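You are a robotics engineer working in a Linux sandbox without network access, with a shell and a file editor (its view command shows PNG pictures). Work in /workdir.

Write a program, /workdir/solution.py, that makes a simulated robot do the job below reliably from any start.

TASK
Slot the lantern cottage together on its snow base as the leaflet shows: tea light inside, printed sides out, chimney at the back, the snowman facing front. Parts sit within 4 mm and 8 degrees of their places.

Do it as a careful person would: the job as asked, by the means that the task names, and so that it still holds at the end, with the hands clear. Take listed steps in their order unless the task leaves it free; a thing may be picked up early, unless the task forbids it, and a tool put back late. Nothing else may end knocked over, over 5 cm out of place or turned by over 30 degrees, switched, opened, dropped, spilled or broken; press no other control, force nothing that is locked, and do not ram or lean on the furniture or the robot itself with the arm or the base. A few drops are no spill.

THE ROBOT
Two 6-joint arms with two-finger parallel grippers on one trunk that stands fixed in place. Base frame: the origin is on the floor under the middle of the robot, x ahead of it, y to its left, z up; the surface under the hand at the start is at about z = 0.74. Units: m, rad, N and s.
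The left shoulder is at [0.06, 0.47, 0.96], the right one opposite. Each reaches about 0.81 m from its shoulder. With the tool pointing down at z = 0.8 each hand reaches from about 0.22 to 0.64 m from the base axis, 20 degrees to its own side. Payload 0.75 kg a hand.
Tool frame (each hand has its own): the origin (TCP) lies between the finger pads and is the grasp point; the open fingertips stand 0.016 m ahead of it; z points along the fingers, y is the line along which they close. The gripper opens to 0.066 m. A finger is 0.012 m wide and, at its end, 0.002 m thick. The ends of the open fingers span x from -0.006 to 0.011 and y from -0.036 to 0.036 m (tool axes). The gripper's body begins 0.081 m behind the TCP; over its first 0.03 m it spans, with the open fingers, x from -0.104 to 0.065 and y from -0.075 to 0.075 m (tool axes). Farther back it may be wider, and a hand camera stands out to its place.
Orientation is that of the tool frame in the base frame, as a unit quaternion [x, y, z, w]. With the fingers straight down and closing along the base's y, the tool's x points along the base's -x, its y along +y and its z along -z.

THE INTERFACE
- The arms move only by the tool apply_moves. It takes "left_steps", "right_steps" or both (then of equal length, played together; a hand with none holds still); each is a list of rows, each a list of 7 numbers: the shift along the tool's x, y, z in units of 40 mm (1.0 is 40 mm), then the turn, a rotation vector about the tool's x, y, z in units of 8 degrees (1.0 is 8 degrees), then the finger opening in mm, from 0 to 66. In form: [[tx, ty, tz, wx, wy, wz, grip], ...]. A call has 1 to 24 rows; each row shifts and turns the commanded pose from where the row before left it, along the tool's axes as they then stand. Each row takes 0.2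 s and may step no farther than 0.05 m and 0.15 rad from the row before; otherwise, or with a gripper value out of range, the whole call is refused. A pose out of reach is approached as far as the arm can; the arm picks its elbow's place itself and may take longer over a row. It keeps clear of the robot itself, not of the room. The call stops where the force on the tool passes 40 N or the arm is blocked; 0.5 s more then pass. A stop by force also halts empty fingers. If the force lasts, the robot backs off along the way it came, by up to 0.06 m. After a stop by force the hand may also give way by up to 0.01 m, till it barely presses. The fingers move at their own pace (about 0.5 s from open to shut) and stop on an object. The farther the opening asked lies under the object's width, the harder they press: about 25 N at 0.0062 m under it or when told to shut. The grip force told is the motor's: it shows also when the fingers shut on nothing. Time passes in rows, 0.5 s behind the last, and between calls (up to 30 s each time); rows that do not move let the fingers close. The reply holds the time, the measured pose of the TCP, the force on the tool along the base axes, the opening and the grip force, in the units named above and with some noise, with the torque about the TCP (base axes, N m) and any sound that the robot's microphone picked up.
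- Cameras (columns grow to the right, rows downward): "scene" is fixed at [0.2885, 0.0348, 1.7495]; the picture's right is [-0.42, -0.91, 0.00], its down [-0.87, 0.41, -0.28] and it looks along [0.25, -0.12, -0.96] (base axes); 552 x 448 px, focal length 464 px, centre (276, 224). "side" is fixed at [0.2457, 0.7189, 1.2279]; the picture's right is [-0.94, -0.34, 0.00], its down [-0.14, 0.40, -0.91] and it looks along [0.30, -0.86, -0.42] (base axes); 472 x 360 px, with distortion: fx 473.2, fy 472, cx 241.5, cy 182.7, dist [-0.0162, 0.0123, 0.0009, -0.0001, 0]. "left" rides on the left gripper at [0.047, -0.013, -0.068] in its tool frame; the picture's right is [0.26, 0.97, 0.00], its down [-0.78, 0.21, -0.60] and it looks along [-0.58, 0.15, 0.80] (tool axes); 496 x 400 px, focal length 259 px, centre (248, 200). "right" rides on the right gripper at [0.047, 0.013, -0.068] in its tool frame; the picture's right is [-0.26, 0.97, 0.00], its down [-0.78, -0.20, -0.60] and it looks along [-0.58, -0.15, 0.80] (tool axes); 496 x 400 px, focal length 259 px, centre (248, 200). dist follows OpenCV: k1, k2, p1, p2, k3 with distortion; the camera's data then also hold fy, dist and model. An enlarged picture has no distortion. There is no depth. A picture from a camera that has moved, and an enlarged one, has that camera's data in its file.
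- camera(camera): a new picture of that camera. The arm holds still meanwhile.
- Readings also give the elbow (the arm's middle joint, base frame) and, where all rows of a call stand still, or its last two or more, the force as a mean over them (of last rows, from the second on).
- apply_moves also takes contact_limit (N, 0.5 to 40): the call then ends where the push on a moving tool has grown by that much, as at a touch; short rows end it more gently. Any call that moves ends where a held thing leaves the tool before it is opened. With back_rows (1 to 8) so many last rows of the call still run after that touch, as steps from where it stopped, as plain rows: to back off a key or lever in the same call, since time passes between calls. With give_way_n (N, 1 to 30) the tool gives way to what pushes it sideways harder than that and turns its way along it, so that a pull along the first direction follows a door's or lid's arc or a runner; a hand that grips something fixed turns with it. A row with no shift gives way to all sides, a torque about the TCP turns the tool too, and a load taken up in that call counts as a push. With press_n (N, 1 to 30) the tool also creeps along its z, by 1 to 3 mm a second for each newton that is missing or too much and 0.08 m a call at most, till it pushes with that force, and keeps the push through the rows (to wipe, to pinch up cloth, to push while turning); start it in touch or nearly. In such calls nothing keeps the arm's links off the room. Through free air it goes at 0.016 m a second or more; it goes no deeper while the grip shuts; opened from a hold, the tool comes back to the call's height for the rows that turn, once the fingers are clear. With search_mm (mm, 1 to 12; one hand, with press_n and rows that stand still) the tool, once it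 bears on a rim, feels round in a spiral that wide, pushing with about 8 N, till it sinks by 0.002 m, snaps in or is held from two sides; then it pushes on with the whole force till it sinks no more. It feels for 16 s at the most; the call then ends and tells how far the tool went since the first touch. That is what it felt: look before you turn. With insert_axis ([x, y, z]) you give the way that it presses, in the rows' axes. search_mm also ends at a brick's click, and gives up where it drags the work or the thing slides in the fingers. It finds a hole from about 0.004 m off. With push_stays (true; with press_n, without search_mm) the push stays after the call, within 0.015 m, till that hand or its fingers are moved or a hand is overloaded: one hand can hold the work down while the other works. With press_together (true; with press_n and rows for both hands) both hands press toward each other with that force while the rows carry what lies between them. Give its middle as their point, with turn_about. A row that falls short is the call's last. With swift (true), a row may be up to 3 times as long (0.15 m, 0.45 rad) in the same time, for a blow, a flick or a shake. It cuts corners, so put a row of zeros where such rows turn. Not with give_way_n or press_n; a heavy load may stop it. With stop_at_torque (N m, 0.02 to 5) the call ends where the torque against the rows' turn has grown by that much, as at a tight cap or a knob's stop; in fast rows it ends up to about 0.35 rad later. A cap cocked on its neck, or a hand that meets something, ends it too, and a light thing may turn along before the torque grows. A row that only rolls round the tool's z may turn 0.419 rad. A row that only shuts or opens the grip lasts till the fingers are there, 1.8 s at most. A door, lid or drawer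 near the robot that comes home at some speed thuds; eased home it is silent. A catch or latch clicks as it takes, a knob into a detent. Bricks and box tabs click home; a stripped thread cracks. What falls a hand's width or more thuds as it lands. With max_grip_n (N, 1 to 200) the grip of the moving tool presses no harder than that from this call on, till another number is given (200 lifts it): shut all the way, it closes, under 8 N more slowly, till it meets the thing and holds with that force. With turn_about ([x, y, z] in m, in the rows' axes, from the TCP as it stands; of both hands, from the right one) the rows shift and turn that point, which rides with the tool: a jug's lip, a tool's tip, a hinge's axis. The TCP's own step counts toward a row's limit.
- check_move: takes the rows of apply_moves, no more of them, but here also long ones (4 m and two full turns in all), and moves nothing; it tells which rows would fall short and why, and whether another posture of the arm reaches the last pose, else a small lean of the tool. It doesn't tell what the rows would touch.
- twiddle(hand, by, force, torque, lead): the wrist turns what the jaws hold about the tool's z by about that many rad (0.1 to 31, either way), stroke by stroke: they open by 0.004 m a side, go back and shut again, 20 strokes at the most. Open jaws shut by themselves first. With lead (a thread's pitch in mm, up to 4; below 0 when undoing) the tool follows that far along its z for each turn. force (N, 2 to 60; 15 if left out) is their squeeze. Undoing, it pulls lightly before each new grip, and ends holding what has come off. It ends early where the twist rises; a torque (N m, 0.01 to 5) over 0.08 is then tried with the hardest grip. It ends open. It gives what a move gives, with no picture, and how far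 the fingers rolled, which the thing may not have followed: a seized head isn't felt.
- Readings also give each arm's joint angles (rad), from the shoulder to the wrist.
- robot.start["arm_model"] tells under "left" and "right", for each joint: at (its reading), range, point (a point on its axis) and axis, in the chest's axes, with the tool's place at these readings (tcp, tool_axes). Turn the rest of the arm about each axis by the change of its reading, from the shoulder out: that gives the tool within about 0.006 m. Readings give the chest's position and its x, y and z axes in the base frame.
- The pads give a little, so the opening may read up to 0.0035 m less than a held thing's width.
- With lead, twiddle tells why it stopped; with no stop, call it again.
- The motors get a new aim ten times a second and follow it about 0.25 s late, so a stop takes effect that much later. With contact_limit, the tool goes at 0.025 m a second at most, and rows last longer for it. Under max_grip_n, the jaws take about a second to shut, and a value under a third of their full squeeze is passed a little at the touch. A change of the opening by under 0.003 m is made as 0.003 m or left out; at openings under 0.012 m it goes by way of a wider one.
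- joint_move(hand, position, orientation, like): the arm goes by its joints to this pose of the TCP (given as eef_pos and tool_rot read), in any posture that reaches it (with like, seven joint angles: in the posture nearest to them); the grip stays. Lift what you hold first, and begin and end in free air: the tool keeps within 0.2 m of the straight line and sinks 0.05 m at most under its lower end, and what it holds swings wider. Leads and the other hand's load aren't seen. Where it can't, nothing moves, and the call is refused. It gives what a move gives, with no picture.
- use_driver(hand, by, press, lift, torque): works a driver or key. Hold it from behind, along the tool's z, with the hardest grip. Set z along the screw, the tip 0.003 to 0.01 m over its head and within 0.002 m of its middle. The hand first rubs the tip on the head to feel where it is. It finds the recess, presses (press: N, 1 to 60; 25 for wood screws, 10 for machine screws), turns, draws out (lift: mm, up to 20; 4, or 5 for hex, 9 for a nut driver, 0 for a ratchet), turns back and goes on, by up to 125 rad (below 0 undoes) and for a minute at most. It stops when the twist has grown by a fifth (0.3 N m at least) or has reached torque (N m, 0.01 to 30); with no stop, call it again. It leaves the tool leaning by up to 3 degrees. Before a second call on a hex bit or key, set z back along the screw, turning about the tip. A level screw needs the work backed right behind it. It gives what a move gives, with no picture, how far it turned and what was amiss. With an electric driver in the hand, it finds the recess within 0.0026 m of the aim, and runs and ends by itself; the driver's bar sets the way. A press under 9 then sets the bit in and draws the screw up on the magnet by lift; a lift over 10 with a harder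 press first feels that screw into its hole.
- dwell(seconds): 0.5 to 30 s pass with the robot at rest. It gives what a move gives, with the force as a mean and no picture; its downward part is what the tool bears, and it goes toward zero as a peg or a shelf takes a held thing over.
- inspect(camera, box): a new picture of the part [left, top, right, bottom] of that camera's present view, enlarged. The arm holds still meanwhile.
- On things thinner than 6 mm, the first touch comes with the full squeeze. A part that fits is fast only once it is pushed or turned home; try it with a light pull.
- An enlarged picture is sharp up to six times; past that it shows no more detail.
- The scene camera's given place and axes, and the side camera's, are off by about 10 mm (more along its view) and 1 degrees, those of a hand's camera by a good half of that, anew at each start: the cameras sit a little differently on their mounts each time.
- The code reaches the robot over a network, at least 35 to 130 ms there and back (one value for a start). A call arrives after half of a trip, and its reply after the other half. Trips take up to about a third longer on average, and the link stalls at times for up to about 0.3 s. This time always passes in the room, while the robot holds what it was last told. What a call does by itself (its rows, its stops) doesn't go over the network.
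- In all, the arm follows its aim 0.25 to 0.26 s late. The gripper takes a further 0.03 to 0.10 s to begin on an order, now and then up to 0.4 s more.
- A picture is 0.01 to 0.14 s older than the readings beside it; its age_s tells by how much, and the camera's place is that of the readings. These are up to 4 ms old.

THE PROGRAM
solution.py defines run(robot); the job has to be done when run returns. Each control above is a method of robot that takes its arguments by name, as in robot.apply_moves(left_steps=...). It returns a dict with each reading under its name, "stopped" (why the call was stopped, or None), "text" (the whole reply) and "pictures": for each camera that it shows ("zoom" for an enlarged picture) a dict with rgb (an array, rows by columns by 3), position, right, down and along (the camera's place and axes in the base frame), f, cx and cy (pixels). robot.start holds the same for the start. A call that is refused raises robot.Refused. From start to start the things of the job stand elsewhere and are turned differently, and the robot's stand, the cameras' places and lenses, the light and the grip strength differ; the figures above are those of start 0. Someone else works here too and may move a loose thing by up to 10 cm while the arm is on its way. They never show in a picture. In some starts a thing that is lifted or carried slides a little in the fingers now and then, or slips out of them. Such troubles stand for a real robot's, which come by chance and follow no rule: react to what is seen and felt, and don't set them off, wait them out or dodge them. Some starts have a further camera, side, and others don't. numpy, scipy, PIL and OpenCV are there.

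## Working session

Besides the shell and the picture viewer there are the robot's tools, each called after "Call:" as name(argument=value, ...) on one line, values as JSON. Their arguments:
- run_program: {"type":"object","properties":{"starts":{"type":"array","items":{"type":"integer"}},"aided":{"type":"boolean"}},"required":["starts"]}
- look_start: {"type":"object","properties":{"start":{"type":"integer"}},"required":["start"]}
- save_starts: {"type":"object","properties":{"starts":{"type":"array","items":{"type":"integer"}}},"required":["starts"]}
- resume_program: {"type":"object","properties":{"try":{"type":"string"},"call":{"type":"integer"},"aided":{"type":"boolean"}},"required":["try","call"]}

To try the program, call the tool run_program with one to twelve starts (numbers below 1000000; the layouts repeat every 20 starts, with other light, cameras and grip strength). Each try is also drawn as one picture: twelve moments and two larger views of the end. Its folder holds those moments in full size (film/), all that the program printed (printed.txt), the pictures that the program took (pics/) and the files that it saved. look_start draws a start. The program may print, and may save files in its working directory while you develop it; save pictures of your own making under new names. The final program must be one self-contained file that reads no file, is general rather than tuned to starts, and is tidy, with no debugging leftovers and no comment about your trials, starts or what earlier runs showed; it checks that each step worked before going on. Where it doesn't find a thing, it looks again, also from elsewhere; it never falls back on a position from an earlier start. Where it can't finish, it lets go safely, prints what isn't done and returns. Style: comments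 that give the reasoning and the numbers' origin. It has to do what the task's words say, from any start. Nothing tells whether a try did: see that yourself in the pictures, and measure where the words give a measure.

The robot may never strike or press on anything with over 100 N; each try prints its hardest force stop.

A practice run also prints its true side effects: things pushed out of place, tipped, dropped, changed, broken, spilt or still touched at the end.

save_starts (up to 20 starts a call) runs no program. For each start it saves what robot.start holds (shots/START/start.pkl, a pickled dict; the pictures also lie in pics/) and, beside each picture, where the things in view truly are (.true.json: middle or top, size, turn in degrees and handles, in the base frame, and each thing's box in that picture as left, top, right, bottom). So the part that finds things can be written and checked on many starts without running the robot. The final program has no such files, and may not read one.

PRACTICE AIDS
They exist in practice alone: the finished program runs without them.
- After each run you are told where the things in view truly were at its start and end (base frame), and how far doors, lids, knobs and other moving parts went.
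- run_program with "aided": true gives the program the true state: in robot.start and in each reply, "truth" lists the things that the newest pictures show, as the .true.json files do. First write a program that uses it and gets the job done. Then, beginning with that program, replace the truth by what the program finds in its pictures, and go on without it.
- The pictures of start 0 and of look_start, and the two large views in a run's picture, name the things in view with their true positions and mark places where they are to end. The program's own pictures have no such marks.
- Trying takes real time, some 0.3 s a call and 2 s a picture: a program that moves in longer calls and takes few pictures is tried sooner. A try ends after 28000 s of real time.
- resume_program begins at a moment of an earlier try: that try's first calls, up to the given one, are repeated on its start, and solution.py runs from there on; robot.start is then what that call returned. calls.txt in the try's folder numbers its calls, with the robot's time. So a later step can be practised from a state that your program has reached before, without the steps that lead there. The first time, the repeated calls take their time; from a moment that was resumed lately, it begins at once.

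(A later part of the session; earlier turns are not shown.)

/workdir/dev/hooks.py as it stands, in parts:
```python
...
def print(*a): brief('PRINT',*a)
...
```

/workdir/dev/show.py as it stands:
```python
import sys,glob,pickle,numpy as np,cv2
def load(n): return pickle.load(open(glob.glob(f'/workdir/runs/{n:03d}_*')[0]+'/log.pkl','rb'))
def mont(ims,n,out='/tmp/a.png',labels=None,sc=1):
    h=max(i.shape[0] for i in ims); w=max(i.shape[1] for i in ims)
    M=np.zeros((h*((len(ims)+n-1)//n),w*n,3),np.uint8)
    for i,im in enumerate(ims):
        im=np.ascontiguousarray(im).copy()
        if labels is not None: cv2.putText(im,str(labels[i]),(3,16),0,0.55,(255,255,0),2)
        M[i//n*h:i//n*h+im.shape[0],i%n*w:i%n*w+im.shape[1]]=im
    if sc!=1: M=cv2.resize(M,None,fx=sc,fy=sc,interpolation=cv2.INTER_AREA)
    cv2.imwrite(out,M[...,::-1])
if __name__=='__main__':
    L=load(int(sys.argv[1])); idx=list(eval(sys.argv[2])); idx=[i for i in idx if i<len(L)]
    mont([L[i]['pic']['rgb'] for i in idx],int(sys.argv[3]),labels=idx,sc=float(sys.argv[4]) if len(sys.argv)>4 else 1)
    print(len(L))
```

```bash
cd /workdir; cat dev/p8_*.py
```

```text
# ---------------------------------------------------------------------------------------------
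# Handling the parts.
# ---------------------------------------------------------------------------------------------

MARGIN = 17.0  # kept from everything on the way: the readings' errors and the arm's lag
HOVER = 3.0  # over a slot's mouth for the last look


class Hands:
    def __init__(self, scene):
        self.scene, self.rig = scene, scene.rig

    def held(self, arm):
        return [part for part in self.scene.parts.values() if part.parent is arm.hand]

    def route(self, arm, joints, goal, hull, tree, margin):
        """A way that rises as far as the things on it demand, swings over and comes down to the goal, or None."""
        reckoner = self.rig.reckoner
        here = reckoner.hand_at(arm, joints)

        def clear(posture):
            pose = reckoner.hand_at(arm, posture)
            return (headroom(pose, hull) > margin + 5 and room(tree, pose, hull, margin + 1) > margin
                    and not arm.meets_trunk(pose))

        rises = range(0, 260, 15)
        starts = {up: reckoner.joints_for(arm, shift(z=up) @ here, joints) for up in rises}
        ends = {up: arm.posture(shift(z=up) @ goal) for up in rises}
        starts, ends = ({up: posture for up, posture in own.items() if posture is not None and clear(posture)}
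                        for own in (starts, ends))
        shares = np.linspace(0, 1, 33)[1:-1][np.argsort(np.arange(1, 32) % 4 > 0, kind="stable")]  # coarse ones first
        for up, down in sorted(itertools.product(starts, ends), key=lambda pair: sum(pair) + 0.2 * max(pair)):
            if all(clear(starts[up] + (ends[down] - starts[up]) * share) for share in shares):
                path = arm.line(shift(z=up) @ here, start=joints) if up else [joints]
                path += arm.swing(path[-1], ends[down])[1:]
                return path + (arm.line(goal, start=path[-1])[1:] if down else [])
        return None

    def travel(self, arm, goal):
        held = self.held(arm)
        tree, hull = self.scene.obstacles(held), self.scene.hull(arm, max(arm.opening, arm.grip), held)
        for margin in (MARGIN, 0.6 * MARGIN):
            path = self.route(arm, arm.joints, goal, hull, tree, margin)
            if path:
                return arm.follow(path)
        raise Trouble(f"there is no clear way for the {arm.side} arm")

    def park(self, arm):
        """Out to its own side, where it hides nothing and the other arm has room."""
        spot = inverse(self.rig.reckoner.board) @ pointing_down(300, arm.link.shoulder[1] * 0.95, BOARD_Z + 230, 0)
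        if np.linalg.norm(gap_between(arm.hand.pose, spot)[:3]) > 40:
            self.travel(arm, spot)

    def make_way(self, arm, goal):
        """Parks the other arm if this one is to work near it."""
        other = self.rig.arms[1 - arm.index]
        if (other.hand.pose[1, 3] - goal[1, 3]) * np.sign(other.link.shoulder[1]) < 270:
            self.park(other)

    def vantage(self, arm, point, height, tilt, yaws):
        """A pose from which the camera sees a point clear of the fingers, 15 degrees off the tool's axis."""
        for above, yaw in itertools.product((height, height - 30, height - 60), yaws):
            pose = shift(*point) @ turn(Z_AXIS, yaw) @ turn(Y_AXIS, -tilt) @ pointing_down(0, 0, above, 0)
            pose = pose @ shift(0.28 * (above + 68) - 47)  # the camera sits at 47 and -68 mm in the tool's frame
            if arm.posture(pose) is not None:
                return pose
        return None

    def view(self, point, height=250, arms=None, tilt=0, yaws=(0, 30, -30, 60, -60, 90, -90)):
        """Brings the nearer camera over a point of the board. Returns its arm, or None if out of reach."""
        world = apply(self.rig.reckoner.board, point)
        for arm in arms or sorted(self.rig.arms, key=lambda arm: np.linalg.norm(arm.link.shoulder - world)):
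            pose = self.vantage(arm, point, height, tilt, np.multiply(yaws, -np.sign(arm.link.shoulder[1])))
            if pose is not None:
                self.make_way(arm, pose)
                arm.grip = 66
                self.travel(arm, pose)
                return arm
        return None

    def find(self, part):
        """Looks for a loose part, first where it was last known to be and then ever farther off."""
        small = part.radius < 15
        last = apply(part.pose, part.middle) * (1, 1, 0)
        grid = [np.array([x, y, 0.0]) for x in (-150, -20, 90) for y in np.linspace(-300, 300, 5 if small else 3)]
        spots, aimed = [last] + sorted(grid, key=lambda spot: np.linalg.norm(spot - last)), False
        part.known = False
        while spots:
            spot = spots.pop(0)
            arm = self.view(spot)
            if arm is None:
                continue
            picture = self.scene.look(arm)
            if small:
                picture = self.scene.snap(arm, spot, 2.3)
            if self.scene.search(picture, arm, part):
                if aimed or picture.inside(picture.project(apply(part.pose, part.corners)), -5).all():
                    return
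                spots.insert(0, apply(part.pose, part.middle))  # the border cuts it off: aim at it
                part.known, aimed = False, True
        raise Trouble(f"the {part.name} is nowhere to be seen")

    def choose(self, arm, part, targets, lift):
        """The grip and the target that the arm reaches with the most room around the gripper, or None."""
        tree, wrist = self.scene.obstacles([part]), arm.wrist.shape.points()
        hulls = self.scene.hull(arm, part.opening), self.scene.hull(arm, part.release)

        def rating(pose, hull, rise, least):
            """None if the hand can't be there."""
            fingers = min(room(tree, pose, hull, 12), 12 if headroom(pose, hull) > 0 else -1)
            body = min(room(tree, pose, wrist), headroom(pose, wrist))
            if fingers < least or body < 7:
                return None
            postures = [arm.posture(shift(z=up) @ pose) for up in (0, rise)]
            if any(joints is None for joints in postures):
                return None
            roll, forearm = postures[0][5], postures[0][3]
            strain = 0.01 * (abs(roll) + abs(roll - arm.joints[5])) + 0.04 * abs(forearm) + 25 * (1 + pose[2, 2])
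            return fingers + min(body, 15) + 0.2 * body - strain

        if part.parent is not None:  # it is in a hand already
            grip = inverse(part.pose)
            ratings = [rating(target @ grip, hulls[1], lift, 0) for target in targets]
            options = [(value, k) for k, value in enumerate(ratings) if value is not None and part.parent is arm.hand]
            return (grip, targets[max(options)[1]]) if options else None
        options = []
        for grip in part.grips:
            first = rating(part.world() @ grip, hulls[0], 60, 1) if (part.world() @ grip)[2, 2] < -0.75 else None
            if first is not None:
                for target in targets:
                    last = rating(target @ grip, hulls[1], lift, 0) if (target @ grip)[2, 2] < 0.1 else None
                    if last is not None:
                        options.append((first + last, len(options), grip, target))
        for _, _, grip, target in sorted(options, reverse=True)[:8]:
            load = np.r_[self.scene.hull(arm, part.width), apply(inverse(grip), part.shape.points())]
            if self.route(arm, arm.posture(part.world() @ grip), shift(z=lift) @ target @ grip, load, tree, MARGIN):
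                return grip, target
        return None

    def grasp(self, arm, part, grip):
        """Comes over a part, looks how it stands by now, and shuts the fingers on it."""
        self.make_way(arm, part.world())
        arm.grip = part.opening
        self.travel(arm, part.world() @ grip @ shift(z=-45))
        before = part.pose
        spread = part.spread + (part.freedom(1.5, 2) if part.rests else 0)
        if self.scene.examine(arm, part, part.stances(), spread)[0] < 0.45:
            part.pose = before
            raise Lost(f"the {part.name} isn't where it was")
        goal = part.world() @ grip
        arm.follow(arm.line(goal, 10))
        miss = gap_between(arm.hand.pose, goal)
        if np.abs(miss[:2]).max() > 1.8 or abs(miss[2]) > 2.5:
            arm.settle(np.zeros(3), goal[:3, 3], 1.4, 3)
        arm.set_grip(0)
        part.attach(arm.hand)
        # The pads square it up and centre it; it keeps what they leave free.
        part.pose = to_pose(to_six(part.pose @ grip) * [1, 0, 1, 0, 1, 0]) @ inverse(grip)
        part.placed = False

    def take(self, arm, part, grip):
        if part.parent is None:
            self.grasp(arm, part, grip)
            arm.follow(arm.line(shift(z=30) @ arm.hand.pose, 8))
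        self.check_hold(arm, part, fresh=True)

    def recover(self, part, lost):
        """After a trouble: backs the hands off whatever they were at, and sees whether the part is still held."""
        for arm in self.rig.arms:
            if arm.hand.pose[2, 3] < 140 and arm.posture(shift(z=50) @ arm.hand.pose) is not None:
                arm.relax()
                self.back_off(arm)
            if part.parent is arm.hand:
                try:
                    self.check_hold(arm, part, fresh=True)
                    lost = False
                except Lost:
                    arm.set_grip(66)
                    part.attach(None)
                    lost = True
        part.known = part.known and not lost

    def check_hold(self, arm, part, point=None, zoom=1, fresh=False):
        """Measures the held part. It may slide and turn between the pads; across them it stays as first seen."""
        carry = adjoint(inverse(part.pose))
        sigmas = [1.5, 0.3, 2, 0.4, 1.5, 0.5] if fresh else [1.5, 0.1, 3, 0.1, 2, 0.1]
        guesses = [shift(*arm.hand.pose[2, :3] * -slid) @ part.pose for slid in (0, 6)]
        share, hits = self.scene.examine(arm, part, guesses, carry @ np.diag(np.square(sigmas)) @ carry.T, point, zoom)
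        # The opening tells of a wide part; a plate is no thicker than the pads give.
        if not (abs(arm.opening - part.width + 1.5) < 3.5 if part.width > 6 else share > 0.35 or hits > 14):
            raise Lost(f"the {part.name} isn't in the hand")

    def let_go(self, arm, part):
        if not part.drop:
            arm.relax()
        arm.set_grip(part.release)
        part.attach(None)
        self.back_off(arm)

    def back_off(self, arm):
        arm.follow(arm.line(shift(z=50) @ arm.hand.pose, 14))

    def lower(self, arm, point, floor, reach, gently=False):
        """Sinks the hand until a point of it is at the floor or stalls. True if within reach of the floor."""
        def left():
            return apply(arm.hand.pose, point)[2] - floor

        owed = 0.0  # commanded but not gone, which presses with about 1.5 N a mm
        while left() > (1.8 if gently else 1) and owed < (3 if gently or left() < reach else 7.5):
            before = left()
            step = min(before + (0 if gently else 1.5), 9 if owed < 3 else 3)
            arm.sink(point, step)
            owed = max(owed + step - (before - left()), 0)
        return left() < reach

    def seat(self, arm, part, target):
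        """Lowers the held part through its gates until it sits at the target, and lets go."""
        def above(height):
            return shift(z=height) @ target @ inverse(part.pose)

        self.make_way(arm, target)
        entry = max(part.gates[0], GABLE[1][1] * ("wall" in part.name))  # a wall must first pass the gables
        self.travel(arm, above(entry + 13 + part.drop))
        self.check_hold(arm, part)
        path = arm.line(above(entry + HOVER + 3), 6)
        if entry > part.gates[0]:
            path += arm.line(above(part.gates[0] + HOVER + 3), 8, path[-1])[1:]
        arm.follow(path)
        for gate, stop in zip(part.gates, [gate + HOVER + 3 for gate in part.gates[1:]] + [part.drop]):
            # The point that meets the gate first: the end of a tab, or a fir top's slit.
            lead = np.array([0, 0, max(part.corners[:, 2].min(), -gate)])
            for offset in ((0, 0), (0, 0), (0, 1.3), (0, -1.3), (1, 0), (-1, 0), (0, 2.6), (0, -2.6)):
                self.check_hold(arm, part, apply(target, lead + gate * Z_AXIS), 1 if part.name == "roof" else 2.5)
                point = apply(part.pose, lead)
                arm.settle(point, apply(target, lead + (*offset, gate + HOVER)), 0.6 if part.drop else 0.8)
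                if self.lower(arm, point, apply(target, lead)[2] + stop, max(0.55 * (gate - stop), 2.5), part.drop > 0):
                    break
                arm.follow(arm.line(above(gate + HOVER + 4), 4), learn=False)
            else:
                raise Trouble(f"the {part.name} doesn't go in")
        self.stand(arm, part, target)

    def stand(self, arm, part, target):
        """Lets go of a part that sits at the target; a plate that isn't as it should lean is tipped so first."""
        target = target @ turn(Y_AXIS, -part.slant)
        if not part.rests and abs(to_six(inverse(target) @ part.world())[4]) > 1.2:
            lifted = shift(z=part.world()[2, 3] - target[2, 3] + 0.5)
            arm.follow(arm.line(lifted @ target @ inverse(part.pose), 3), learn=False)
        self.let_go(arm, part)
        part.pose, part.spread = target, np.diag(np.square(SLOTTED))

    def set_down(self, arm, part, target):
        """Puts the held part down on a free place of the board."""
        self.make_way(arm, target)
        self.travel(arm, shift(z=20) @ target @ inverse(part.pose))
        self.check_hold(arm, part)
        arm.follow(arm.line(shift(z=5) @ target @ inverse(part.pose), 6))
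        self.lower(arm, np.zeros(3), arm.hand.pose[2, 3] - headroom(part.world(), part.corners), 3)
        self.let_go(arm, part)
        part.known = False  # it is to be seen afresh how it came to rest

    def rack_grip(self, arm, move):
        """Where this hand holds the board while it slides: at one of the racks, clear of the parts."""
        options, hull = [], self.scene.hull(arm, 30)
        everything = self.scene.obstacles([self.scene.board])
        for name, (x, y, width) in RACKS.items():
            if y * arm.link.shoulder[1] < 0:
                continue
            part = self.scene.parts[name]
            others = everything if part.placed else self.scene.obstacles([self.scene.board, part])
            for yaw, lean in itertools.product((90, -90), (0, 12, 24)):
                tips = shift(x, y + np.sign(y) * width / 4 * (lean > 0), 4) @ turn(X_AXIS, -lean * np.sign(y))
                grip = tips @ pointing_down(0, 0, FINGERTIP, yaw)
                postures = [arm.posture(place @ grip @ shift(z=-back))
                            for place in (np.eye(4), move) for back in (0, 90)]
                if all(joints is not None for joints in postures):
                    space = min(room(others, grip, hull), room(everything, grip, arm.wrist.shape.points()), 18)
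                    # Racks far apart steer best, and near the board's middle line they twist it least.
                    liking = abs(y) / 40 - abs(x + 20) / 50 - lean / 8 - abs(postures[0][5]) / 100
                    if space > 4:
                        options.append((space + liking, len(options), grip))
        if not options:
            raise Trouble(f"the {arm.side} hand reaches no rack to slide the board by")
        return max(options)[2]

    def slide(self, goal):
        """Slides the board to a pose in the base frame, with a rack in each hand."""
        reckoner, arms = self.rig.reckoner, self.rig.arms
        grips = {arm: self.rack_grip(arm, inverse(reckoner.board) @ goal) for arm in arms}
        for arm in sorted(arms, key=lambda arm: abs(arm.hand.pose[1, 3])):  # the one over the middle first
            arm.grip = 32
            self.travel(arm, grips[arm] @ shift(z=-75))
            self.scene.look(arm)
        self.rig.together({arm: arm.line(grips[arm] @ shift(z=-12), 14) for arm in arms})
        self.rig.together({arm: arm.line(grips[arm], 4) for arm in arms})
        self.rig.set_grips(0)
        holds = {arm: arm.hand.pose.copy() for arm in arms}

        def moved():
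            """How the board has moved, as the fingertips tell."""
            (a, b), (c, d) = ([apply(pose, [0, 0, FINGERTIP - 5]) for pose in poses]
                              for poses in (holds.values(), [arm.hand.pose for arm in arms]))
            rot = turn(Z_AXIS, wrap(heading(d - c) - heading(b - a)))
            return shift(*((c + d) / 2 - apply(rot, (a + b) / 2))[:2]) @ rot

        # The soft joints trail their aims under the board's drag, so each leg leads by what the last lacked.
        whole = gap_between(np.eye(4), inverse(reckoner.board) @ goal) * [1, 1, 0, 0, 0, 1]
        legs = int(np.linalg.norm(whole[:2]) / 80) + 1
        leads = {arm: arm.sag.copy() for arm in arms}
        paths = {arm: [arm.joints] for arm in arms}
        try:
            for leg in range(legs + 2):
                shares = np.linspace(min(leg / legs, 1), min((leg + 1) / legs, 1), 8 if leg < legs else 4)[1:]
                rows = {}
                for arm in arms:
                    path = paths[arm] = paths[arm][-1:]
                    for share in shares:
                        path.append(reckoner.joints_for(arm, to_pose(whole * share) @ holds[arm], path[-1]))
                        if path[-1] is None:
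                            raise Trouble(f"the {arm.side} arm can't follow the board")
                    before = arm.lag()
                    rows[arm] = arm.rows_to([arm.link.forward(joints + before + (leads[arm] - before) * min(k / 3, 1))[0]
                                             for k, joints in enumerate(path) if k])
                self.rig.play(rows)
                for arm in arms:
                    leads[arm] = arm.sag + np.clip(leads[arm] - arm.sag + 0.6 * (paths[arm][-1] - arm.joints), -6, 6)
                if leg >= legs - 1 and np.abs(to_six(moved()) - whole).max() < 6:
                    break
        finally:
            self.rig.play({arm: arm.rows_to([arm.link.forward(arm.joints + arm.sag)[0]] * 2) for arm in arms})
            reckoner.board = reckoner.board @ moved()
            reckoner.doubt_board(4, 0.7)
            self.rig.set_grips(32)
            self.rig.together({arm: arm.line(arm.hand.pose @ shift(z=-85), 16) for arm in arms})
        for arm in arms:
            self.scene.look(arm)
```

```bash
cd /workdir; cat dev/p9_*.py dev/hooks.py; cat dev/ov.py dev/tru.py dev/ed.py
```

```text
# ---------------------------------------------------------------------------------------------
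# The job. Neither arm reaches both its racks and the far slots with the tool upright, so the
# board is slid toward the arm at work, and back to its place at the end.
# ---------------------------------------------------------------------------------------------

LOOSE = {"roof": (-110, 230, 0), "tea light": (-110, 170, 0), "chimney": (-135, -80, 0)}  # where to look first


class Job:
    def __init__(self, robot):
        self.rig = Rig(robot, shift(z=BOARD_Z))
        self.scene = Scene(self.rig)
        self.hands, self.parts = Hands(self.scene), self.scene.parts
        self.house, self.garden = list(self.parts.values())[:7], list(self.parts.values())[7:]
        self.home = None  # where the board was found

    def locate_board(self):
        """Finds the board roughly; if the first pictures don't show it, in new ones with the arms elsewhere."""
        board = find_board(self.rig.robot.start["pictures"].values())
        for aside in (230, 400):
            if board is None:
                self.rig.together({arm: arm.swing(arm.joints, arm.posture(pointing_down(
                    360, aside * np.sign(arm.link.shoulder[1]), 310, 0))) for arm in self.rig.arms})
                board = find_board([self.rig.robot.camera(camera=name)["pictures"][name]
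                                    for name in self.rig.robot.start["pictures"]])
        if board is None:
            raise Trouble("the board is nowhere to be seen")
        self.rig.reckoner.board = board
        for arm in self.rig.arms:
            arm.hand.pose = self.rig.reckoner.hand_at(arm, arm.joints)

    def survey(self):
        """Calibrates both cameras, and finds the board's exact place and the loose parts."""
        self.locate_board()
        for name, spot in LOOSE.items():
            self.parts[name].pose = shift(*spot)
        for arm, spot, names in ((self.rig.left, (-125, 200, 0), ("roof", "tea light")),
                                 (self.rig.right, (-135, -90, 0), ("chimney",))):
            for height in (250, 200):
                self.hands.view(spot, height, [arm])
                if self.scene.calibrate(arm):
                    break
            else:
                raise Trouble(f"the {arm.side} fingers aren't seen")
            picture = self.scene.look(arm)
            if "chimney" in names:
                picture = self.scene.snap(arm, spot, 2.3)
            for name in names:
                self.scene.search(picture, arm, self.parts[name])
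        self.home = self.rig.reckoner.board.copy()

    def persist(self, done, attempt, part):
        """Makes attempts at a part until done says so; after a trouble the hands back off and look."""
        for _ in range(6):
            if done():
                return
            try:
                attempt()
            except Trouble as trouble:
                print(f"{part.name}: {trouble}")
                self.hands.recover(part, isinstance(trouble, Lost))
        if not done():
            raise Trouble(f"the {part.name} doesn't get to its place")

    def free_places(self, part):
        """Sets of poses in which a loose part can be put down on the board, the nearest first."""
        tree, lean = self.scene.obstacles([part]), part.world()[2, 2]
        # Upright parts stay so. An upturned chimney is let go tipped over so far that it falls on its side.
        rest = part.grounded(turn(Y_AXIS, 0 if lean > 0.7 else 90 if lean > -0.7 else 110))
        spots = itertools.product((-120, -105, -90), range(-290, 291, 20))
        for x, y in sorted(spots, key=lambda spot: np.linalg.norm(spot - part.world()[:2, 3])):
            poses = [shift(x, y) @ turn(Z_AXIS, yaw) @ rest @ turn(Z_AXIS, roll)
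                     for yaw in range(0, 360, 90) for roll in range(0, 360, 90 if lean < 0.7 else 360)]
            yield [pose for pose in poses if on_board(apply(pose, part.corners), -8).all()
                   and room(tree, pose, part.shape.points()) > 16]

    def put_aside(self, part):
        """Puts a part down on a free place of the board, with the nearer hand that can."""
        world = apply(self.rig.reckoner.board, part.world()[:3, 3])
        arms = sorted(self.rig.arms, key=lambda arm: np.linalg.norm(arm.link.shoulder - world))
        for poses in filter(None, self.free_places(part)):
            for arm in arms:
                plan = self.hands.choose(arm, part, poses, 40)
                if plan:
                    self.hands.take(arm, part, plan[0])
                    return self.hands.set_down(arm, part, plan[1])
        raise Trouble("no hand can put it on the board")

    def gather(self, part, lower_than=np.inf):
        """Sees that a loose part is on the board, to ride along, and not on its head."""
        def done():
            bottom = apply(part.pose, part.corners)[:, 2].min()
            return part.known and part.parent is None and -4 < bottom < lower_than and part.pose[2, 2] > -0.7

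        self.persist(done, lambda: self.put_aside(part) if part.known else self.hands.find(part), part)

    def bring_board(self, arm, parts, height):
        """Slides the board as little as will let the arm carry these parts at this height of its tool."""
        spots = np.array([pose[:3, 3] for part in parts for pose in (part.pose, part.footing() @ part.goals[0])])
        reach = np.sqrt(STRETCH ** 2 - (BOARD_Z + height - WRIST[2] - arm.link.shoulder[2]) ** 2) - 8

        def excess(board):
            return np.linalg.norm((apply(board, spots) - arm.link.shoulder)[:, :2], axis=1).max() - reach

        if excess(self.rig.reckoner.board) > 4:
            # The leaflet stands just behind the board, which may overhang the table's front by a fifth.
            places = [shift(-pull, aside) @ self.home for pull in range(20, 116, 5) for aside in range(-240, 251, 5)
                      if pull == 20 or self.home[0, 3] - pull >= 395]
            self.hands.slide(min(places, key=lambda place: 50 * max(excess(place), 0)
                                 + np.linalg.norm(place[:2, 3] - self.home[:2, 3])))

    def install(self, arm, part):
        def attempt():
            if part.parent is None and (part.rests or not part.known):
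                self.gather(part)
            error = part.error()
            leaning = not part.rests and part.parent is None and np.abs(error[:3] / [6, 6, 2]).max() < 1
            targets = [part.support.world() @ goal for goal in part.goals]
            plan = self.hands.choose(arm, part, targets, 0 if leaning else part.gates[0] + 25)
            if plan is None:
                raise Trouble(f"the {arm.side} arm can't bring it to its place")
            if leaning:
                self.hands.grasp(arm, part, plan[0])
                self.hands.stand(arm, part, plan[1])
            else:
                self.hands.take(arm, part, plan[0])
                self.hands.seat(arm, part, plan[1])
            share, _ = self.scene.examine(arm, part, part.stances(), LOOSE_FIT)
            part.placed = share > 0.4 and part.sits()

        self.persist(lambda: part.placed, attempt, part)

    def review(self, parts, arms=None):
        """Looks at the house from the side, which shows how its plates lean. True if these parts sit well."""
        middle = (RING_X, 0, 45)
        doubted = [part for part in parts if part.placed]
        for yaws in ((80, 60, 40), (50, 30, 10)):  # a part counts as out of place if both views say so
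            arm = self.hands.view(middle, 190, arms, 24, yaws)
            if arm is None:
                continue
            whole, close = self.scene.look(arm), self.scene.snap(arm, middle, 2.4)
            for part in doubted[:]:
                before = part.pose
                share, hits = self.scene.measure(close if part in self.house else whole, arm, part,
                                                 part.stances(), LOOSE_FIT)
                if hits < 12 or share < 0.45:  # too little of it shows from here
                    part.pose = before
                if part.sits():
                    doubted.remove(part)
            if not doubted:
                break
        for part in doubted:
            part.placed = False
        return all(part.placed for part in parts)

    def build_house(self):
        arm, gables, walls, (roof, chimney) = self.rig.left, self.house[1:3], self.house[3:5], self.house[5:]
        for part in self.house:
            if part.rests and not part.placed:
                self.gather(part)
        self.bring_board(arm, [part for part in self.house if not part.placed or part in (roof, chimney)], 190)
        for part in (chimney, roof):  # they come off again if something under them is amiss
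            if not all(under.placed for under in self.house[:self.house.index(part)]):
                self.gather(part, 30)
        for _ in range(4):
            if roof.placed:
                break
            for gable in gables:  # upright, they would leave a wall only 1 mm at each end
                gable.slant = 0.0 if all(wall.placed for wall in walls) else SLANT
            for part in self.house[:5]:
                self.install(arm, part)
            for gable in gables:
                gable.slant = 0.0
            if self.review(gables + walls, [arm]):
                self.install(arm, roof)
        if roof.placed:
            self.install(arm, chimney)
        return self.review(gables + [roof, chimney], [arm])

    def build_garden(self):
        self.bring_board(self.rig.right, [part for part in self.garden if not part.placed], 240)
        for part in self.garden:
            self.install(self.rig.right, part)

    def tidy_up(self):
        # A little short of where it lay, so that it can't run into the leaflet's stand.
        place = shift(-15) @ self.home
        if np.linalg.norm((place - self.rig.reckoner.board)[:2, 3]) > 20:
            self.hands.slide(place)

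    def work(self):
        self.survey()
        for _ in range(4):
            if not all(part.placed for part in self.house) and not self.build_house():
                continue
            if not all(part.placed for part in self.garden):
                self.build_garden()
            self.tidy_up()
            if self.review(self.house[1:3] + self.house[5:] + self.garden):
                return


def run(robot):
    job = Job(robot)
    job.work()
    for arm in job.rig.arms:
        job.hands.park(arm)

# ===== development hooks =====
import pickle, copy, traceback, time, os, builtins
np.set_printoptions(precision=1,suppress=True,linewidth=200)
TIMES={}; LOG=[]; CALLS=[0]; NOW=[0]; TR=[]; BRIEF=[]; JOB=[None]; TRUTH=[None]
def tr(*a): TR.append(' '.join(map(str,a)))
def brief(*a): tr('***',*a); BRIEF.append(f'c{CALLS[0]} '+' '.join(map(str,a)))
def _overlay(pic,fit):
    im=np.ascontiguousarray(pic.rgb).copy()
    for m in fit.matches:
        if m[0] is pic:
            uv=pic.traced(*m[1:4])[1]; miss=fit.misses(*m[:5])[2]
            for u,e,s in zip(uv,miss,m[5]):
                cv2.circle(im,tuple(np.rint(u).astype(int)),1,(0,255,0) if abs(e)<1.5 and s>.25 else (255,0,255),-1)
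    return im
def _state(scene):
    return dict(reck=copy.deepcopy(scene.reckoner.__dict__),base=scene.base.pose.copy(),
      parts={n:(p.pose.copy(),p.parent.name if p.parent else None,p.known,p.placed,p.spread.copy()) for n,p in scene.parts.items()},
      arms={a.side:dict(joints=a.joints.copy(),hand=a.hand.pose.copy(),mount=a.camera.pose.copy(),opening=a.opening,aim=a.aim.copy(),sag=a.sag.copy(),grip=a.grip,reading=a.reading.copy()) for a in scene.rig.arms})
_Fit=Fit; LAST=[None]
class Fit(_Fit):
    def __init__(s,*a,**k): _Fit.__init__(s,*a,**k); LAST[0]=s
def _log(scene,arm,picture,st,im,**k):
    LOG.append(dict(side=arm.side,pic=dict(rgb=picture.rgb,f=picture.f,cx=picture.centre[0]+.5,cy=picture.centre[1]+.5),state=st,after=_state(scene),overlay=im,call=CALLS[0],truth=TRUTH[0],home=JOB[0].home if JOB[0] else None,**k)); return len(LOG)-1
_reg=Scene.register
def _register(self,arm,picture):
    st=_state(self); before=arm.hand.pose.copy(); ok=_reg(self,arm,picture); f=LAST[0]
    i=_log(self,arm,picture,st,_overlay(picture,f),ok=ok,blunt=[n for n,p in self.parts.items() if not p.sharp])
    fx=[b for b in self.things() if not b.rides_on(arm.hand)]
    tr(f'  #{i} c{CALLS[0]} {arm.side[0]} z{picture.f/259.2:.1f}','ok' if ok else 'FAIL','%.2f/%d'%f.support(fx),'dh',to_six(inverse(before)@arm.hand.pose))
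    if not ok: brief('regfail',i)
    return ok
Scene.register=_register
_meas=Scene.measure
def _measure(self,picture,arm,part,guesses,spread):
    if LOG[-1]['pic']['rgb'] is not picture.rgb:
        i=_log(self,arm,picture,_state(self),np.ascontiguousarray(picture.rgb).copy()); tr(f'  #{i} c{CALLS[0]} {arm.side[0]} z{picture.f/259.2:.1f}')
    elif not TR[-1].startswith('  #'): tr('  #')
    before=part.pose.copy(); r=_meas(self,picture,arm,part,guesses,spread); e=LOG[-1]
    e['measure']=dict(part=part.name,guesses=guesses,spread=spread); e['after']=_state(self)
    for b,pl,w,s in picture.marks(self.bodies(arm)):
        if b is part:
            _,uv,nm=picture.traced(b,pl,w); off,sc=picture.seek(uv,nm,s,3)
            for u,o,q in zip(uv,off,sc): cv2.circle(e['overlay'],tuple(np.rint(u).astype(int)),1,(0,255,255) if abs(o)<1.5 and q>.25 else (255,128,0),-1)
    TR[-1]+=' | '+part.name+' %.2f/%d '%r+str(to_six(inverse(before)@part.pose))
    return r
Scene.measure=_measure
_search=Scene.search
def _search2(self,picture,arm,part):
    st=_state(self); r=_search(self,picture,arm,part); im=np.ascontiguousarray(picture.rgb).copy()
    if r:
        for b,pl,w,s in picture.marks(self.bodies(arm),4):
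            if b is part:
                for u in picture.traced(b,pl,w)[1]: cv2.circle(im,tuple(np.rint(u).astype(int)),1,(255,255,0),-1)
    i=_log(self,arm,picture,st,im); tr(f'  #{i} c{CALLS[0]} search',part.name,r,apply(part.pose,part.middle),part.pose[:3,2].round(2).tolist(),round(heading(part.pose[:3,0]))); return r
Scene.search=_search2
def _trace(cls,name,show=lambda s,a,r:'',before=None):
    old=getattr(cls,name)
    def new(self,*a,**k):
        if before: tr(f'{name} c{CALLS[0]} t{NOW[0]:.0f}',before(self,a))
        try: r=old(self,*a,**k)
        except Trouble as e:
            if not hasattr(e,'told'): e.told=1; brief(name,'TROUBLE',e)
            raise
        if show: tr(f'  {name} c{CALLS[0]}',show(self,a,r))
        return r
    setattr(cls,name,new)
_settle=Arm.settle
def _settle2(s,point,place,*a,**k):
    ms=[]; f=s.aim_at
    def g(*x,**y): f(*x,**y); ms.append(place-apply(s.hand.pose,point))
    s.aim_at=g
    try: r=_settle(s,point,place,*a,**k)
    finally: del s.aim_at
    tr(f'  settle c{CALLS[0]}',r,*ms); return r
Arm.settle=_settle2
_trace(Arm,'sink',lambda s,a,r:f'{a[1]:.1f} -> {apply(s.hand.pose,a[0])} F {s.force}')
_trace(Arm,'set_grip',lambda s,a,r:f'{s.side[0]} {a[0]} -> {s.opening:.1f}')
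_trace(Hands,'travel',lambda s,a,r:f'{a[0].side[0]} to {a[1][:3,3]} err {gap_between(a[1],a[0].hand.pose)} t{NOW[0]:.0f}')
_trace(Hands,'grasp',None,lambda s,a:a[1].name+' lean %.0f'%(np.arccos(-(a[1].world()@a[2])[2,2])/DEG))
_trace(Hands,'seat',None,lambda s,a:a[1].name+f' {a[2][:3,3]}')
_trace(Hands,'set_down',None,lambda s,a:a[1].name+f' {a[2][:3,3]}')
_trace(Hands,'let_go',None,lambda s,a:f'err {a[1].error()}')
_trace(Hands,'find',None,lambda s,a:a[0].name)
_trace(Hands,'slide',lambda s,a,r:f'board {to_six(s.rig.reckoner.board)}',lambda s,a:f'{to_six(a[0])}')
_trace(Scene,'calibrate',lambda s,a,r:f'{r} {a[0].camera.pose[:3,3]}')
_trace(Part,'sits',lambda s,a,r:f'{s.name} {r} {s.error()}')
_trace(Job,'review',lambda s,a,r:f'{r}',lambda s,a:'')
_trace(Hands,'recover',None,lambda s,a:f'{a[0].name} lost={a[1]}')
_trace(Job,'locate_board',lambda s,a,r:f'{to_six(s.rig.reckoner.board)}')
_snap=Scene.snap
def _snap2(self,arm,*a,**k):
    p=_snap(self,arm,*a,**k); return p
def print(*a): brief('PRINT',*a)
_init=Job.__init__
def _init2(s,*a): _init(s,*a); JOB[0]=s
Job.__init__=_init2
class Counted:
    def __init__(s,robot): s._r=robot; s.start=robot.start; s.Refused=robot.Refused
    def __getattr__(s,n):
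        f=getattr(s._r,n)
        def g(**k):
            CALLS[0]+=1; t=time.time(); r=f(**k); TIMES[n]=TIMES.get(n,0)+time.time()-t; NOW[0]=r.get('t',NOW[0])
            if r.get('truth'): TRUTH[0]=r['truth']
            if r.get('stopped'): brief('STOPPED',r['stopped'])
            snd=[l for l in r['text'].split('\n') if 'sound' in l.lower() or 'heard' in l.lower()]
            if snd: brief('SOUND',snd)
            return r
        return g
_run=run
def run(robot):
    t=time.time(); t0=time.process_time()
    try: _run(Counted(robot))
    except Exception as e:
        tr(traceback.format_exc()); brief('EXC',repr(e))
        try:
            for c in ('left','right'): robot.camera(camera=c)
        except Exception: pass
    pickle.dump(LOG,open('log.pkl','wb')); open('trace.txt','w').write('\n'.join(TR)+'\n')
    builtins.print('; '.join(BRIEF)[-700:])
    builtins.print({k:int(v) for k,v in TIMES.items()},'placed',sum(p.placed for p in JOB[0].parts.values()),'real',int(time.time()-t),'cpu',int(time.process_time()-t0),'sim',int(NOW[0]),'calls',CALLS[0],'pics',len(LOG))
import sys,glob,pickle; sys.path.insert(0,'/workdir/dev')
from show import mont
d=sorted(glob.glob('/workdir/runs/'+sys.argv[1]+'*'))[0]; L=pickle.load(open(d+'/log.pkl','rb')); idx=[i for i in eval(sys.argv[2]) if i<len(L)]
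raw=len(sys.argv)>5
mont([L[i]['pic']['rgb'] if raw else L[i]['overlay'] for i in idx],int(sys.argv[3]),labels=idx,sc=float(sys.argv[4]) if len(sys.argv)>4 else 1)
import sys,pickle,glob,numpy as np
L=pickle.load(open(sorted(glob.glob('/workdir/runs/'+sys.argv[1]+'*'))[0]+'/log.pkl','rb'))
for key in sys.argv[2:]:
    last=None; print('\n'+key,end=': ')
    for i,e in enumerate(L):
        for t in e['truth'] or []:
            if key in t['name']:
                s=f"{np.rint(np.array(t['centre'])*1000).astype(int)} y{t['yaw']:.0f} t{t['tilt']}"
                if s!=last: print(f'#{i}',s,end='; ')
                last=s
def sub(f,a,b):
    f='/workdir/dev/'+f; s=open(f).read(); assert s.count(a)==1,(f,a,s.count(a)); open(f,'w').write(s.replace(a,b))
def cut(f,a,b,new):
    """replace from a up to (not including) b; b None: to the end"""
    f='/workdir/dev/'+f; s=open(f).read(); assert s.count(a)==1,(f,a,s.count(a)); i=s.index(a); j=len(s) if b is None else s.index(b,i+1); open(f,'w').write(s[:i]+new+s[j:])
```

```bash
cd /workdir; cat dev/dv.py dev/show.py dev/x3.py; ls runs/027_start18 runs/027_start18/film | head -40; ls shots/0 shots/0/pics
```

```text
import sys,glob,pickle,time,os
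D='/workdir/dev/'; sys.path.insert(0,D)
for f in sorted(glob.glob(D+'p[1-9]_*.py')): exec(compile(open(f).read(),f,'exec'))
from show import load,mont
np.set_printoptions(precision=2,suppress=True,linewidth=170)
def campose(p):
    return squared_up(frame(np.c_[p['right'],p['down'],p['along']],np.array(p['position'])*1000))
def overlay(pic,bodies,fit=None,up=1):
    im=cv2.resize(pic.rgb,None,fx=up,fy=up,interpolation=cv2.INTER_CUBIC)
    if fit is None:
        for b,place,way,step in pic.marks(bodies,3):
            for u in pic.traced(b,place,way)[1]:
                u=np.rint((u+.5)*up-.5).astype(int); im[u[1],u[0]]=(255,0,255) if up==1 else (255,255,0)
    else:
        for m in fit.matches:
            if m[0] is pic:
                uv=pic.traced(*m[1:4])[1]; miss=fit.misses(*m[:5])[2]
                for u,e,s in zip(uv,miss,m[5]):
                    cv2.circle(im,tuple(np.rint((u+.5)*up-.5).astype(int)),1,(0,255,0) if abs(e)<1.5 and s>.25 else (255,0,255),-1)
    return im
def synth(pic,bodies):
    ids,o,p,c=pic.draw(bodies); return c[ids].clip(0,255).astype('u1')
def rectify(pic,P,a0,a1,b0,b1,sc=6,grid=10,gain=1.0,shape=None):
    """plane: P's y (to the left) and z (up), at P's x=0"""
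    a,b=np.meshgrid(np.arange(a1,a0,-1/sc),np.arange(b1,b0,-1/sc))
    uv=pic.project(apply(P,np.stack([0*a,a,b],-1))).astype('f4')
    im=cv2.remap(pic.rgb,uv,None,cv2.INTER_CUBIC)
    im=(255*(im/255.)**(1/gain)).astype('u1')
    o=im.copy()
    for k in range(int(np.ceil(a0/grid))*grid,int(a1)+1,grid):
        x=int(round((a1-k)*sc)); cv2.line(o,(x,0),(x,9999),(255,255,255)); cv2.putText(im,str(k),(x+1,im.shape[0]-3),0,.35,(255,255,0))
    for k in range(int(np.ceil(b0/grid))*grid,int(b1)+1,grid):
        y=int(round((b1-k)*sc)); cv2.line(o,(0,y),(9999,y),(255,255,255)); cv2.putText(im,str(k),(0,y-1),0,.35,(255,255,0))
    im=cv2.addWeighted(im,.75,o,.25,0)
    if shape is not None:
        for e in shape.edges():
            if (e[:,0]<0).all(): cv2.line(im,*[tuple(np.rint(np.array([(a1-p[1])*sc,(b1-p[2])*sc])*8).astype(int)) for p in e],(255,0,255),1,cv2.LINE_AA,3)
    return im
def views(L,B):
    """group pictures by camera pose"""
    cams={}; pics=[]
    for e in L:
        p=e['pic']; key=(e['cam'],e['r']['t'] if e['cam'] in('left','right') else 0)
        if key not in cams:
            cams[key]=Node(inverse(B)@campose(p),name=e['cam']); cams[key].read=cams[key].pose.copy(); cams[key].r=e['r']; cams[key].pics=[]
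        pics.append(Picture(p,cams[key])); cams[key].pics.append(pics[-1])
    return list(cams.values()),pics
BASES={0:(570,-40),1:(420,-40),2:(470,-90),3:(520,-40),7:(520,-140),10:(470,-140),13:(520,-40),18:(520,-40),14:(470,-90),16:(470,-90),15:(520,-90),17:(570,-40),19:(420,-90)}
def base_of(i): return BASES.get(i%20,(470,-40))
class _R:
    def __init__(s,i): s.start=pickle.load(open(f'/workdir/shots/{i%20}/start.pkl','rb'))
def loadlog(prefix): return pickle.load(open(sorted(glob.glob('/workdir/runs/'+prefix+'*'))[0]+'/log.pkl','rb'))
def rebuild(e,layout,key='state'):
    import copy
    rig=Rig(_R(layout),np.eye(4)); sc=Scene(rig); st=e[key]
    rig.reckoner.__dict__.update(copy.deepcopy(st['reck'])); sc.base.pose=st['base'].copy()
    for a in rig.arms:
        d=st['arms'][a.side]; a.joints=d['joints'].copy(); a.hand.pose=d['hand'].copy(); a.camera.pose=d['mount'].copy(); a.opening=d['opening']; a.aim=d.get("aim"); a.sag=d.get("sag"); a.grip=d.get("grip")
        for sg,t in zip((1,-1),a.tips): t.pose=shift(y=sg*a.opening/2)
    for n,(pose,par,known,placed,*spread) in st["parts"].items():
        p=sc.parts[n]; p.pose=pose.copy(); p.parent={None:None,'left hand':rig.left.hand,'right hand':rig.right.hand}[par]; p.known=known; p.placed=placed; p.spread=spread[0] if spread else p.spread
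    arm=rig.arms[e['side']=='right']
    return sc,arm,Picture(e['pic'],arm.camera)
def truth_of(e,key):
    return [t for t in (e['truth'] or []) if key in t['name']]
import sys,glob,pickle,numpy as np,cv2
def load(n): return pickle.load(open(glob.glob(f'/workdir/runs/{n:03d}_*')[0]+'/log.pkl','rb'))
def mont(ims,n,out='/tmp/a.png',labels=None,sc=1):
    h=max(i.shape[0] for i in ims); w=max(i.shape[1] for i in ims)
    M=np.zeros((h*((len(ims)+n-1)//n),w*n,3),np.uint8)
    for i,im in enumerate(ims):
        im=np.ascontiguousarray(im).copy()
        if labels is not None: cv2.putText(im,str(labels[i]),(3,16),0,0.55,(255,255,0),2)
        M[i//n*h:i//n*h+im.shape[0],i%n*w:i%n*w+im.shape[1]]=im
    if sc!=1: M=cv2.resize(M,None,fx=sc,fy=sc,interpolation=cv2.INTER_AREA)
    cv2.imwrite(out,M[...,::-1])
if __name__=='__main__':
    L=load(int(sys.argv[1])); idx=list(eval(sys.argv[2])); idx=[i for i in idx if i<len(L)]
    mont([L[i]['pic']['rgb'] for i in idx],int(sys.argv[3]),labels=idx,sc=float(sys.argv[4]) if len(sys.argv)>4 else 1)
    print(len(L))
class Job:
    def __init__(s,*a): s.parts={}; s.home=None; s.rig=Rig(*a)
    def sits(s): pass
def run(robot):
    job=Job(robot,shift(405,0,750)); rig=job.rig
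    goals={rig.left:pointing_down(-6,95+60,110,90),rig.right:pointing_down(25,-173,110,90)}
    pt=np.array([0,0,70.]); rng=np.random.default_rng(0); R=lambda a: np.round(a,2).tolist()
    goals[rig.left]=pointing_down(60,170,110,90)
    rig.together({a:a.swing(a.joints,a.posture(shift(z=60)@g)) for a,g in goals.items()}); rig.together({a:a.line(g,8) for a,g in goals.items()})
    def cmd(Q): rig.play({a:a.rows_to([a.link.forward(q)[0] for q in qs]) for a,qs in Q.items()})
    def nud(a,q,place,used):
        q=q.copy()
        for _ in range(2):
            sp=[apply(rig.reckoner.hand_at(a,q+s),pt) for s in np.r_[np.zeros((1,6)),.1*np.eye(6)]]
            J=(np.array(sp[1:])-sp[0]).T/.1; q[used]+=np.linalg.pinv(J[:,used])@(place-sp[0])
        return q
    P={a:apply(a.hand.pose,pt) for a in goals}; B={a:a.joints.copy() for a in goals}
    for a in goals: tr(a.side,a.joints,a.sag)
    trims=rng.uniform(-1.2,1.2,(10,3))
    for nm,used,least in (('134',[1,3,4],[0,0,0,.7,.7,0]),('012',[0,1,2],[.3,0,.3,0,0,0]),('123',[1,2,3],[0,0,.3,.7,0,0]),('min',[0,1,2,3,4],[.3,0,.3,.2,.2,0])):
        E={a:[] for a in goals}; D={a:[] for a in goals}; Qs={a:[] for a in goals}
        for tm in trims:
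            Q={};S={};ends={}
            for a in goals:
                end=ends[a]=nud(a,B[a],P[a]+tm,used); up=nud(a,end,P[a]+tm+7*Z_AXIS,used)-end
                ru=np.copysign(np.maximum(np.abs(up),least),np.where(np.abs(up)>.05,up,1)); lead=FRICTION*np.sign(ru)*(np.abs(ru)>.01)
                Q[a]=[end+a.sag+x for x in (ru+lead,ru+lead,.4*ru-lead,-lead)]; S[a]=[Q[a][-1]-up*s for s in (.35,.7)]
            cmd(Q); at={}
            for a in goals: at[a]=apply(a.hand.pose,pt); E[a].append(at[a]-P[a]-tm); Qs[a].append(a.joints-ends[a])
            cmd(S)
            for a in goals: D[a].append(apply(a.hand.pose,pt)-at[a])
        for a in goals:
            tr(nm,a.side[0],'land',np.mean(E[a],0),R(np.std(E[a][1:],0)),'sink',np.mean(D[a],0),R(np.std(D[a],0)),'jsd',R(np.std(Qs[a][1:],0)))
runs/027_start18:
calls.txt
film
film.png
log.pkl
pics
printed.txt
solution.py
trace.txt

runs/027_start18/film:
00_0s.png
01_55s.png
02_94s.png
03_159s.png
04_225s.png
05_347s.png
06_484s.png
07_704s.png
08_827s.png
09_1019s.png
10_1192s.png
11_1425s.png
shots/0:
pics
start.pkl

shots/0/pics:
000_left.json
000_left.png
000_left.true.json
000_right.json
000_right.png
000_right.true.json
000_scene.json
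000_scene.png
000_scene.true.json
000_side.json
000_side.png
000_side.true.json
```

```bash
cd /workdir; grep -n "roof" runs/027_start18/trace.txt | head -60; python3 - <<'E'
import json
for t in json.load(open('shots/13/pics/000_left.true.json')) if False else []: print(t)
import glob
f=sorted(glob.glob('shots/13/**/*.true.json',recursive=True)); print(f)
d=json.load(open(f[0]))
for t in (d if isinstance(d,list) else d.get('things',d)):
    if 'roof' in str(t): print(t)
E
```

```text
8:  #1 c8 search roof True [-101.5  269.7   32.5] [0.0, -0.0, 1.0] 0
166:grasp c167 t289 roof lean 0
168:  #52 c169 l z1.0 ok 0.99/183 dh [-0.5 -0.2  0.5 -0.  -0.1 -0.1] | roof 0.92/132 [ 1.9  0.3 -1.5  0.1  0.  -0.3]
170:  #53 c173 l z1.0 ok 0.81/57 dh [ 0.1 -0.2  0.1 -0.   0.   0. ] | roof 0.88/102 [-0.4  0.   0.3 -0.  -0.1  0. ]
171:seat c173 t302 roof [25.2  0.1 68.5]
173:  #54 c175 l z1.0 ok 0.91/239 dh [ 0.4  0.5 -0.8 -0.   0.  -0. ] | roof 0.73/72 [-0.1  0.  -0.3  0.  -0.  -0. ]
174:  #55 c177 l z1.0 ok 0.90/241 dh [ 0.2 -0.  -0.   0.1 -0.1 -0. ] | roof 0.85/87 [ 0.3  0.1 -0.1  0.  -0.2 -0. ]
178:  #56 c186 l z1.0 ok 0.94/272 dh [ 0.   0.1  0.3  0.  -0.  -0. ] | roof 0.82/65 [ 0.  -0.6  1.   0.1 -0.1 -0.1]
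179:  sits c186 roof True [ 0.3  0.4 -1.  -0.1  0.1  0.2]
202:  # | roof 0.86/163 [-0.4  0.4  0.5 -0.3  0.   0.2]
203:  sits c207 roof True [ 0.4 -0.1 -1.5  0.2  0.1 -0. ]
228:grasp c227 t402 roof lean 0
230:  #71 c229 l z1.0 ok 0.94/256 dh [-0.1  0.2  0.1 -0.1 -0.1  0. ] | roof 0.81/68 [-0.1  0.1  0.   0.1  0.2  0.7]
232:  #72 c233 l z1.0 ok 0.95/257 dh [-0.7 -0.4  0.6  0.   0.3 -0. ] | roof 0.83/73 [-0.2  0.2  0.3  0.1  0.1 -0. ]
233:set_down c233 t416 roof [-90. 190.   0.]
235:  #73 c236 l z1.0 ok 0.89/196 dh [-0.4  0.2 -0.4  0.   0.1  0.1] | roof 0.97/115 [ 0.1 -0.1  0.  -0.1 -0.1  0. ]
239:find c240 t431 roof
242:  #75 c242 search roof True [-92.1 189.4  30. ] [0.0, -0.0, 1.0] -90
272:grasp c264 t473 roof lean 0
274:  #82 c266 l z1.0 ok 0.88/369 dh [-0.6  1.4  0.6  0.2  0.1 -0.1] | roof 0.88/126 [-0.  -0.1  0.1  0.2 -0.  -0.2]
276:  #83 c270 l z1.0 ok 0.89/187 dh [-0.1  0.4 -0.2  0.1  0.1  0. ] | roof 0.97/115 [-0.5  0.2  0.3  0.1 -0.1  0.2]
277:seat c270 t484 roof [25.1 -0.1 68.5]
279:  #84 c273 l z1.0 ok 0.87/230 dh [-0.   0.4 -0.4  0.   0.1 -0. ] | roof 0.92/99 [ 0.1  0.  -0.1 -0.   0.  -0. ]
280:  #85 c275 l z1.0 ok 0.90/235 dh [-0.   0.1 -0.1  0.  -0.  -0. ] | roof 0.89/95 [ 0.3  0.  -0.3  0.  -0.4 -0. ]
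284:  #86 c284 l z1.0 ok 0.87/275 dh [ 0.1  0.3  0.4 -0.   0.   0. ] | roof 0.86/59 [-1.3 -0.2 -0.4  0.  -1.7  0.2]
285:  sits c284 roof True [ 2.6 -0.2  0.5 -0.   1.7 -0.3]
311:  # | roof 0.80/144 [-1.7  0.6  1.5  0.1  1.6  0.6]
312:  sits c313 roof False [ 3.6 -0.6 -1.  -0.2  0.1 -0.9]
319:  # | roof 0.88/207 [-0.5 -0.7 -0.2 -0.3  0.4 -0.4]
320:  sits c316 roof False [ 3.8 -0.  -0.9  0.2 -0.3 -0.5]
337:grasp c333 t593 roof lean 0
339:  #102 c335 l z1.0 ok 0.96/269 dh [-0.  -0.   0.1  0.  -0.1  0. ] | roof 0.93/75 [ 0.  -0.2  0.   0.1 -0.2 -0.1]
341:  #103 c339 l z1.0 ok 0.93/243 dh [ 0.1  0.1  0.1 -0.  -0.  -0. ] | roof 0.76/62 [-0.3  0.2  0.6  0.1  0.  -0. ]
342:set_down c339 t605 roof [-90. 190.   0.]
344:  #104 c342 l z1.0 ok 0.90/199 dh [-0.5  0.4 -0.4  0.1  0.  -0. ] | roof 0.97/115 [-0.1 -0.1  0.2 -0.1 -0.2  0. ]
348:find c346 t620 roof
351:  #106 c348 search roof True [-93.9 190.1  31.1] [0.0, -0.0, 1.0] -90
428:grasp c399 t704 roof lean 0
430:  #126 c401 l z1.0 ok 0.88/344 dh [-0.3 -0.8  0.1 -0.3 -0.   0.2] | roof 0.89/127 [-0.2  0.5 -0.3 -0.  -0.1 -0.2]
432:  #127 c405 l z1.0 ok 0.90/191 dh [-0.2 -0.5 -0.5 -0.1 -0.1 -0. ] | roof 0.92/108 [-0.4  0.  -0.  -0.  -0.1  0.1]
433:seat c405 t716 roof [25.2  0.6 68.5]
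435:  #128 c408 l z1.0 ok 0.92/247 dh [ 0.5 -0.2 -0.2  0.   0.  -0.1] | roof 0.84/86 [ 0.1  0.1 -0.2  0.   0.  -0. ]
436:  #129 c410 l z1.0 ok 0.93/243 dh [ 0.1 -0.  -0.2 -0.  -0.1  0. ] | roof 0.84/77 [ 0.1  0.1 -0.2  0.  -0.1  0. ]
440:  #130 c419 l z1.0 ok 0.95/280 dh [ 0.1  0.   0.2  0.  -0.  -0. ] | roof 0.40/40 [ 0.2 -0.   0.4 -0.2 -0.1  0.3]
441:grasp c419 t737 roof lean 0
443:  #131 c421 l z1.0 ok 0.95/271 dh [ 0.1  0.1  0.1 -0.  -0.  -0. ] | roof 0.56/57 [-5.7 -0.1 -0.   0.1  0.4 -0.2]
446:  #132 c426 l z1.0 ok 0.94/253 dh [ 0.  -0.1  0.   0.  -0.   0. ] | roof 0.80/65 [-0.5  0.1  0.9  0.1 -0.4 -0.1]
447:seat c426 t746 roof [25.   0.4 68.5]
449:  #133 c428 l z1.0 ok 0.89/243 dh [-0.1 -0.  -0.3 -0.  -0.   0. ] | roof 0.71/70 [-0.   0.  -0.   0.  -0.4  0. ]
450:  #134 c430 l z1.0 ok 0.95/236 dh [-0.   0.1 -0.1 -0.  -0.  -0. ] | roof 0.76/63 [ 0.  0. -0.  0.  0.  0.]
454:  #135 c438 l z1.0 ok 0.99/275 dh [ 0.2  0.1  0.3 -0.   0.   0. ] | roof 0.96/70 [ 0.5  0.2  0.6 -0.1  0.2 -0. ]
455:  sits c438 roof True [-0.6 -0.4 -0.6  0.1 -0.2  0. ]
482:  # | roof 0.82/158 [ 0.   0.5  0.5 -0.  -0.  -0.2]
483:  sits c465 roof True [-0.7 -0.8 -1.   0.1 -0.2  0.2]
508:grasp c485 t845 roof lean 0
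510:  #151 c487 l z1.0 ok 0.97/278 dh [ 0.1 -0.2  0.3 -0.  -0.1  0.1] | roof 0.90/72 [ 0.1 -0.1  0.   0.  -0.1  0. ]
512:  #152 c491 l z1.0 ok 0.95/267 dh [-0.   0.2  0.1 -0.  -0.  -0. ] | roof 0.85/70 [-0.5  0.2  0.5  0.1 -0.2 -0. ]
513:set_down c491 t857 roof [-90. 190.   0.]
515:  #153 c494 l z1.0 ok 0.87/193 dh [-0.7  1.  -0.3  0.1  0.1  0. ] | roof 0.97/116 [ 0.1 -0.1  0.1 -0.  -0.2  0. ]
519:find c498 t871 roof
['shots/13/pics/000_left.true.json', 'shots/13/pics/000_right.true.json', 'shots/13/pics/000_scene.true.json', 'shots/13/pics/000_side.true.json']
{'name': 'snowy roof', 'centre': [0.42, 0.23, 0.78], 'size': [0.1, 0.08, 0.06], 'yaw': -90.0, 'tilt': 0, 'foot_top_z': [0.75, 0.81], 'box': [254, 139, 345, 222]}
```

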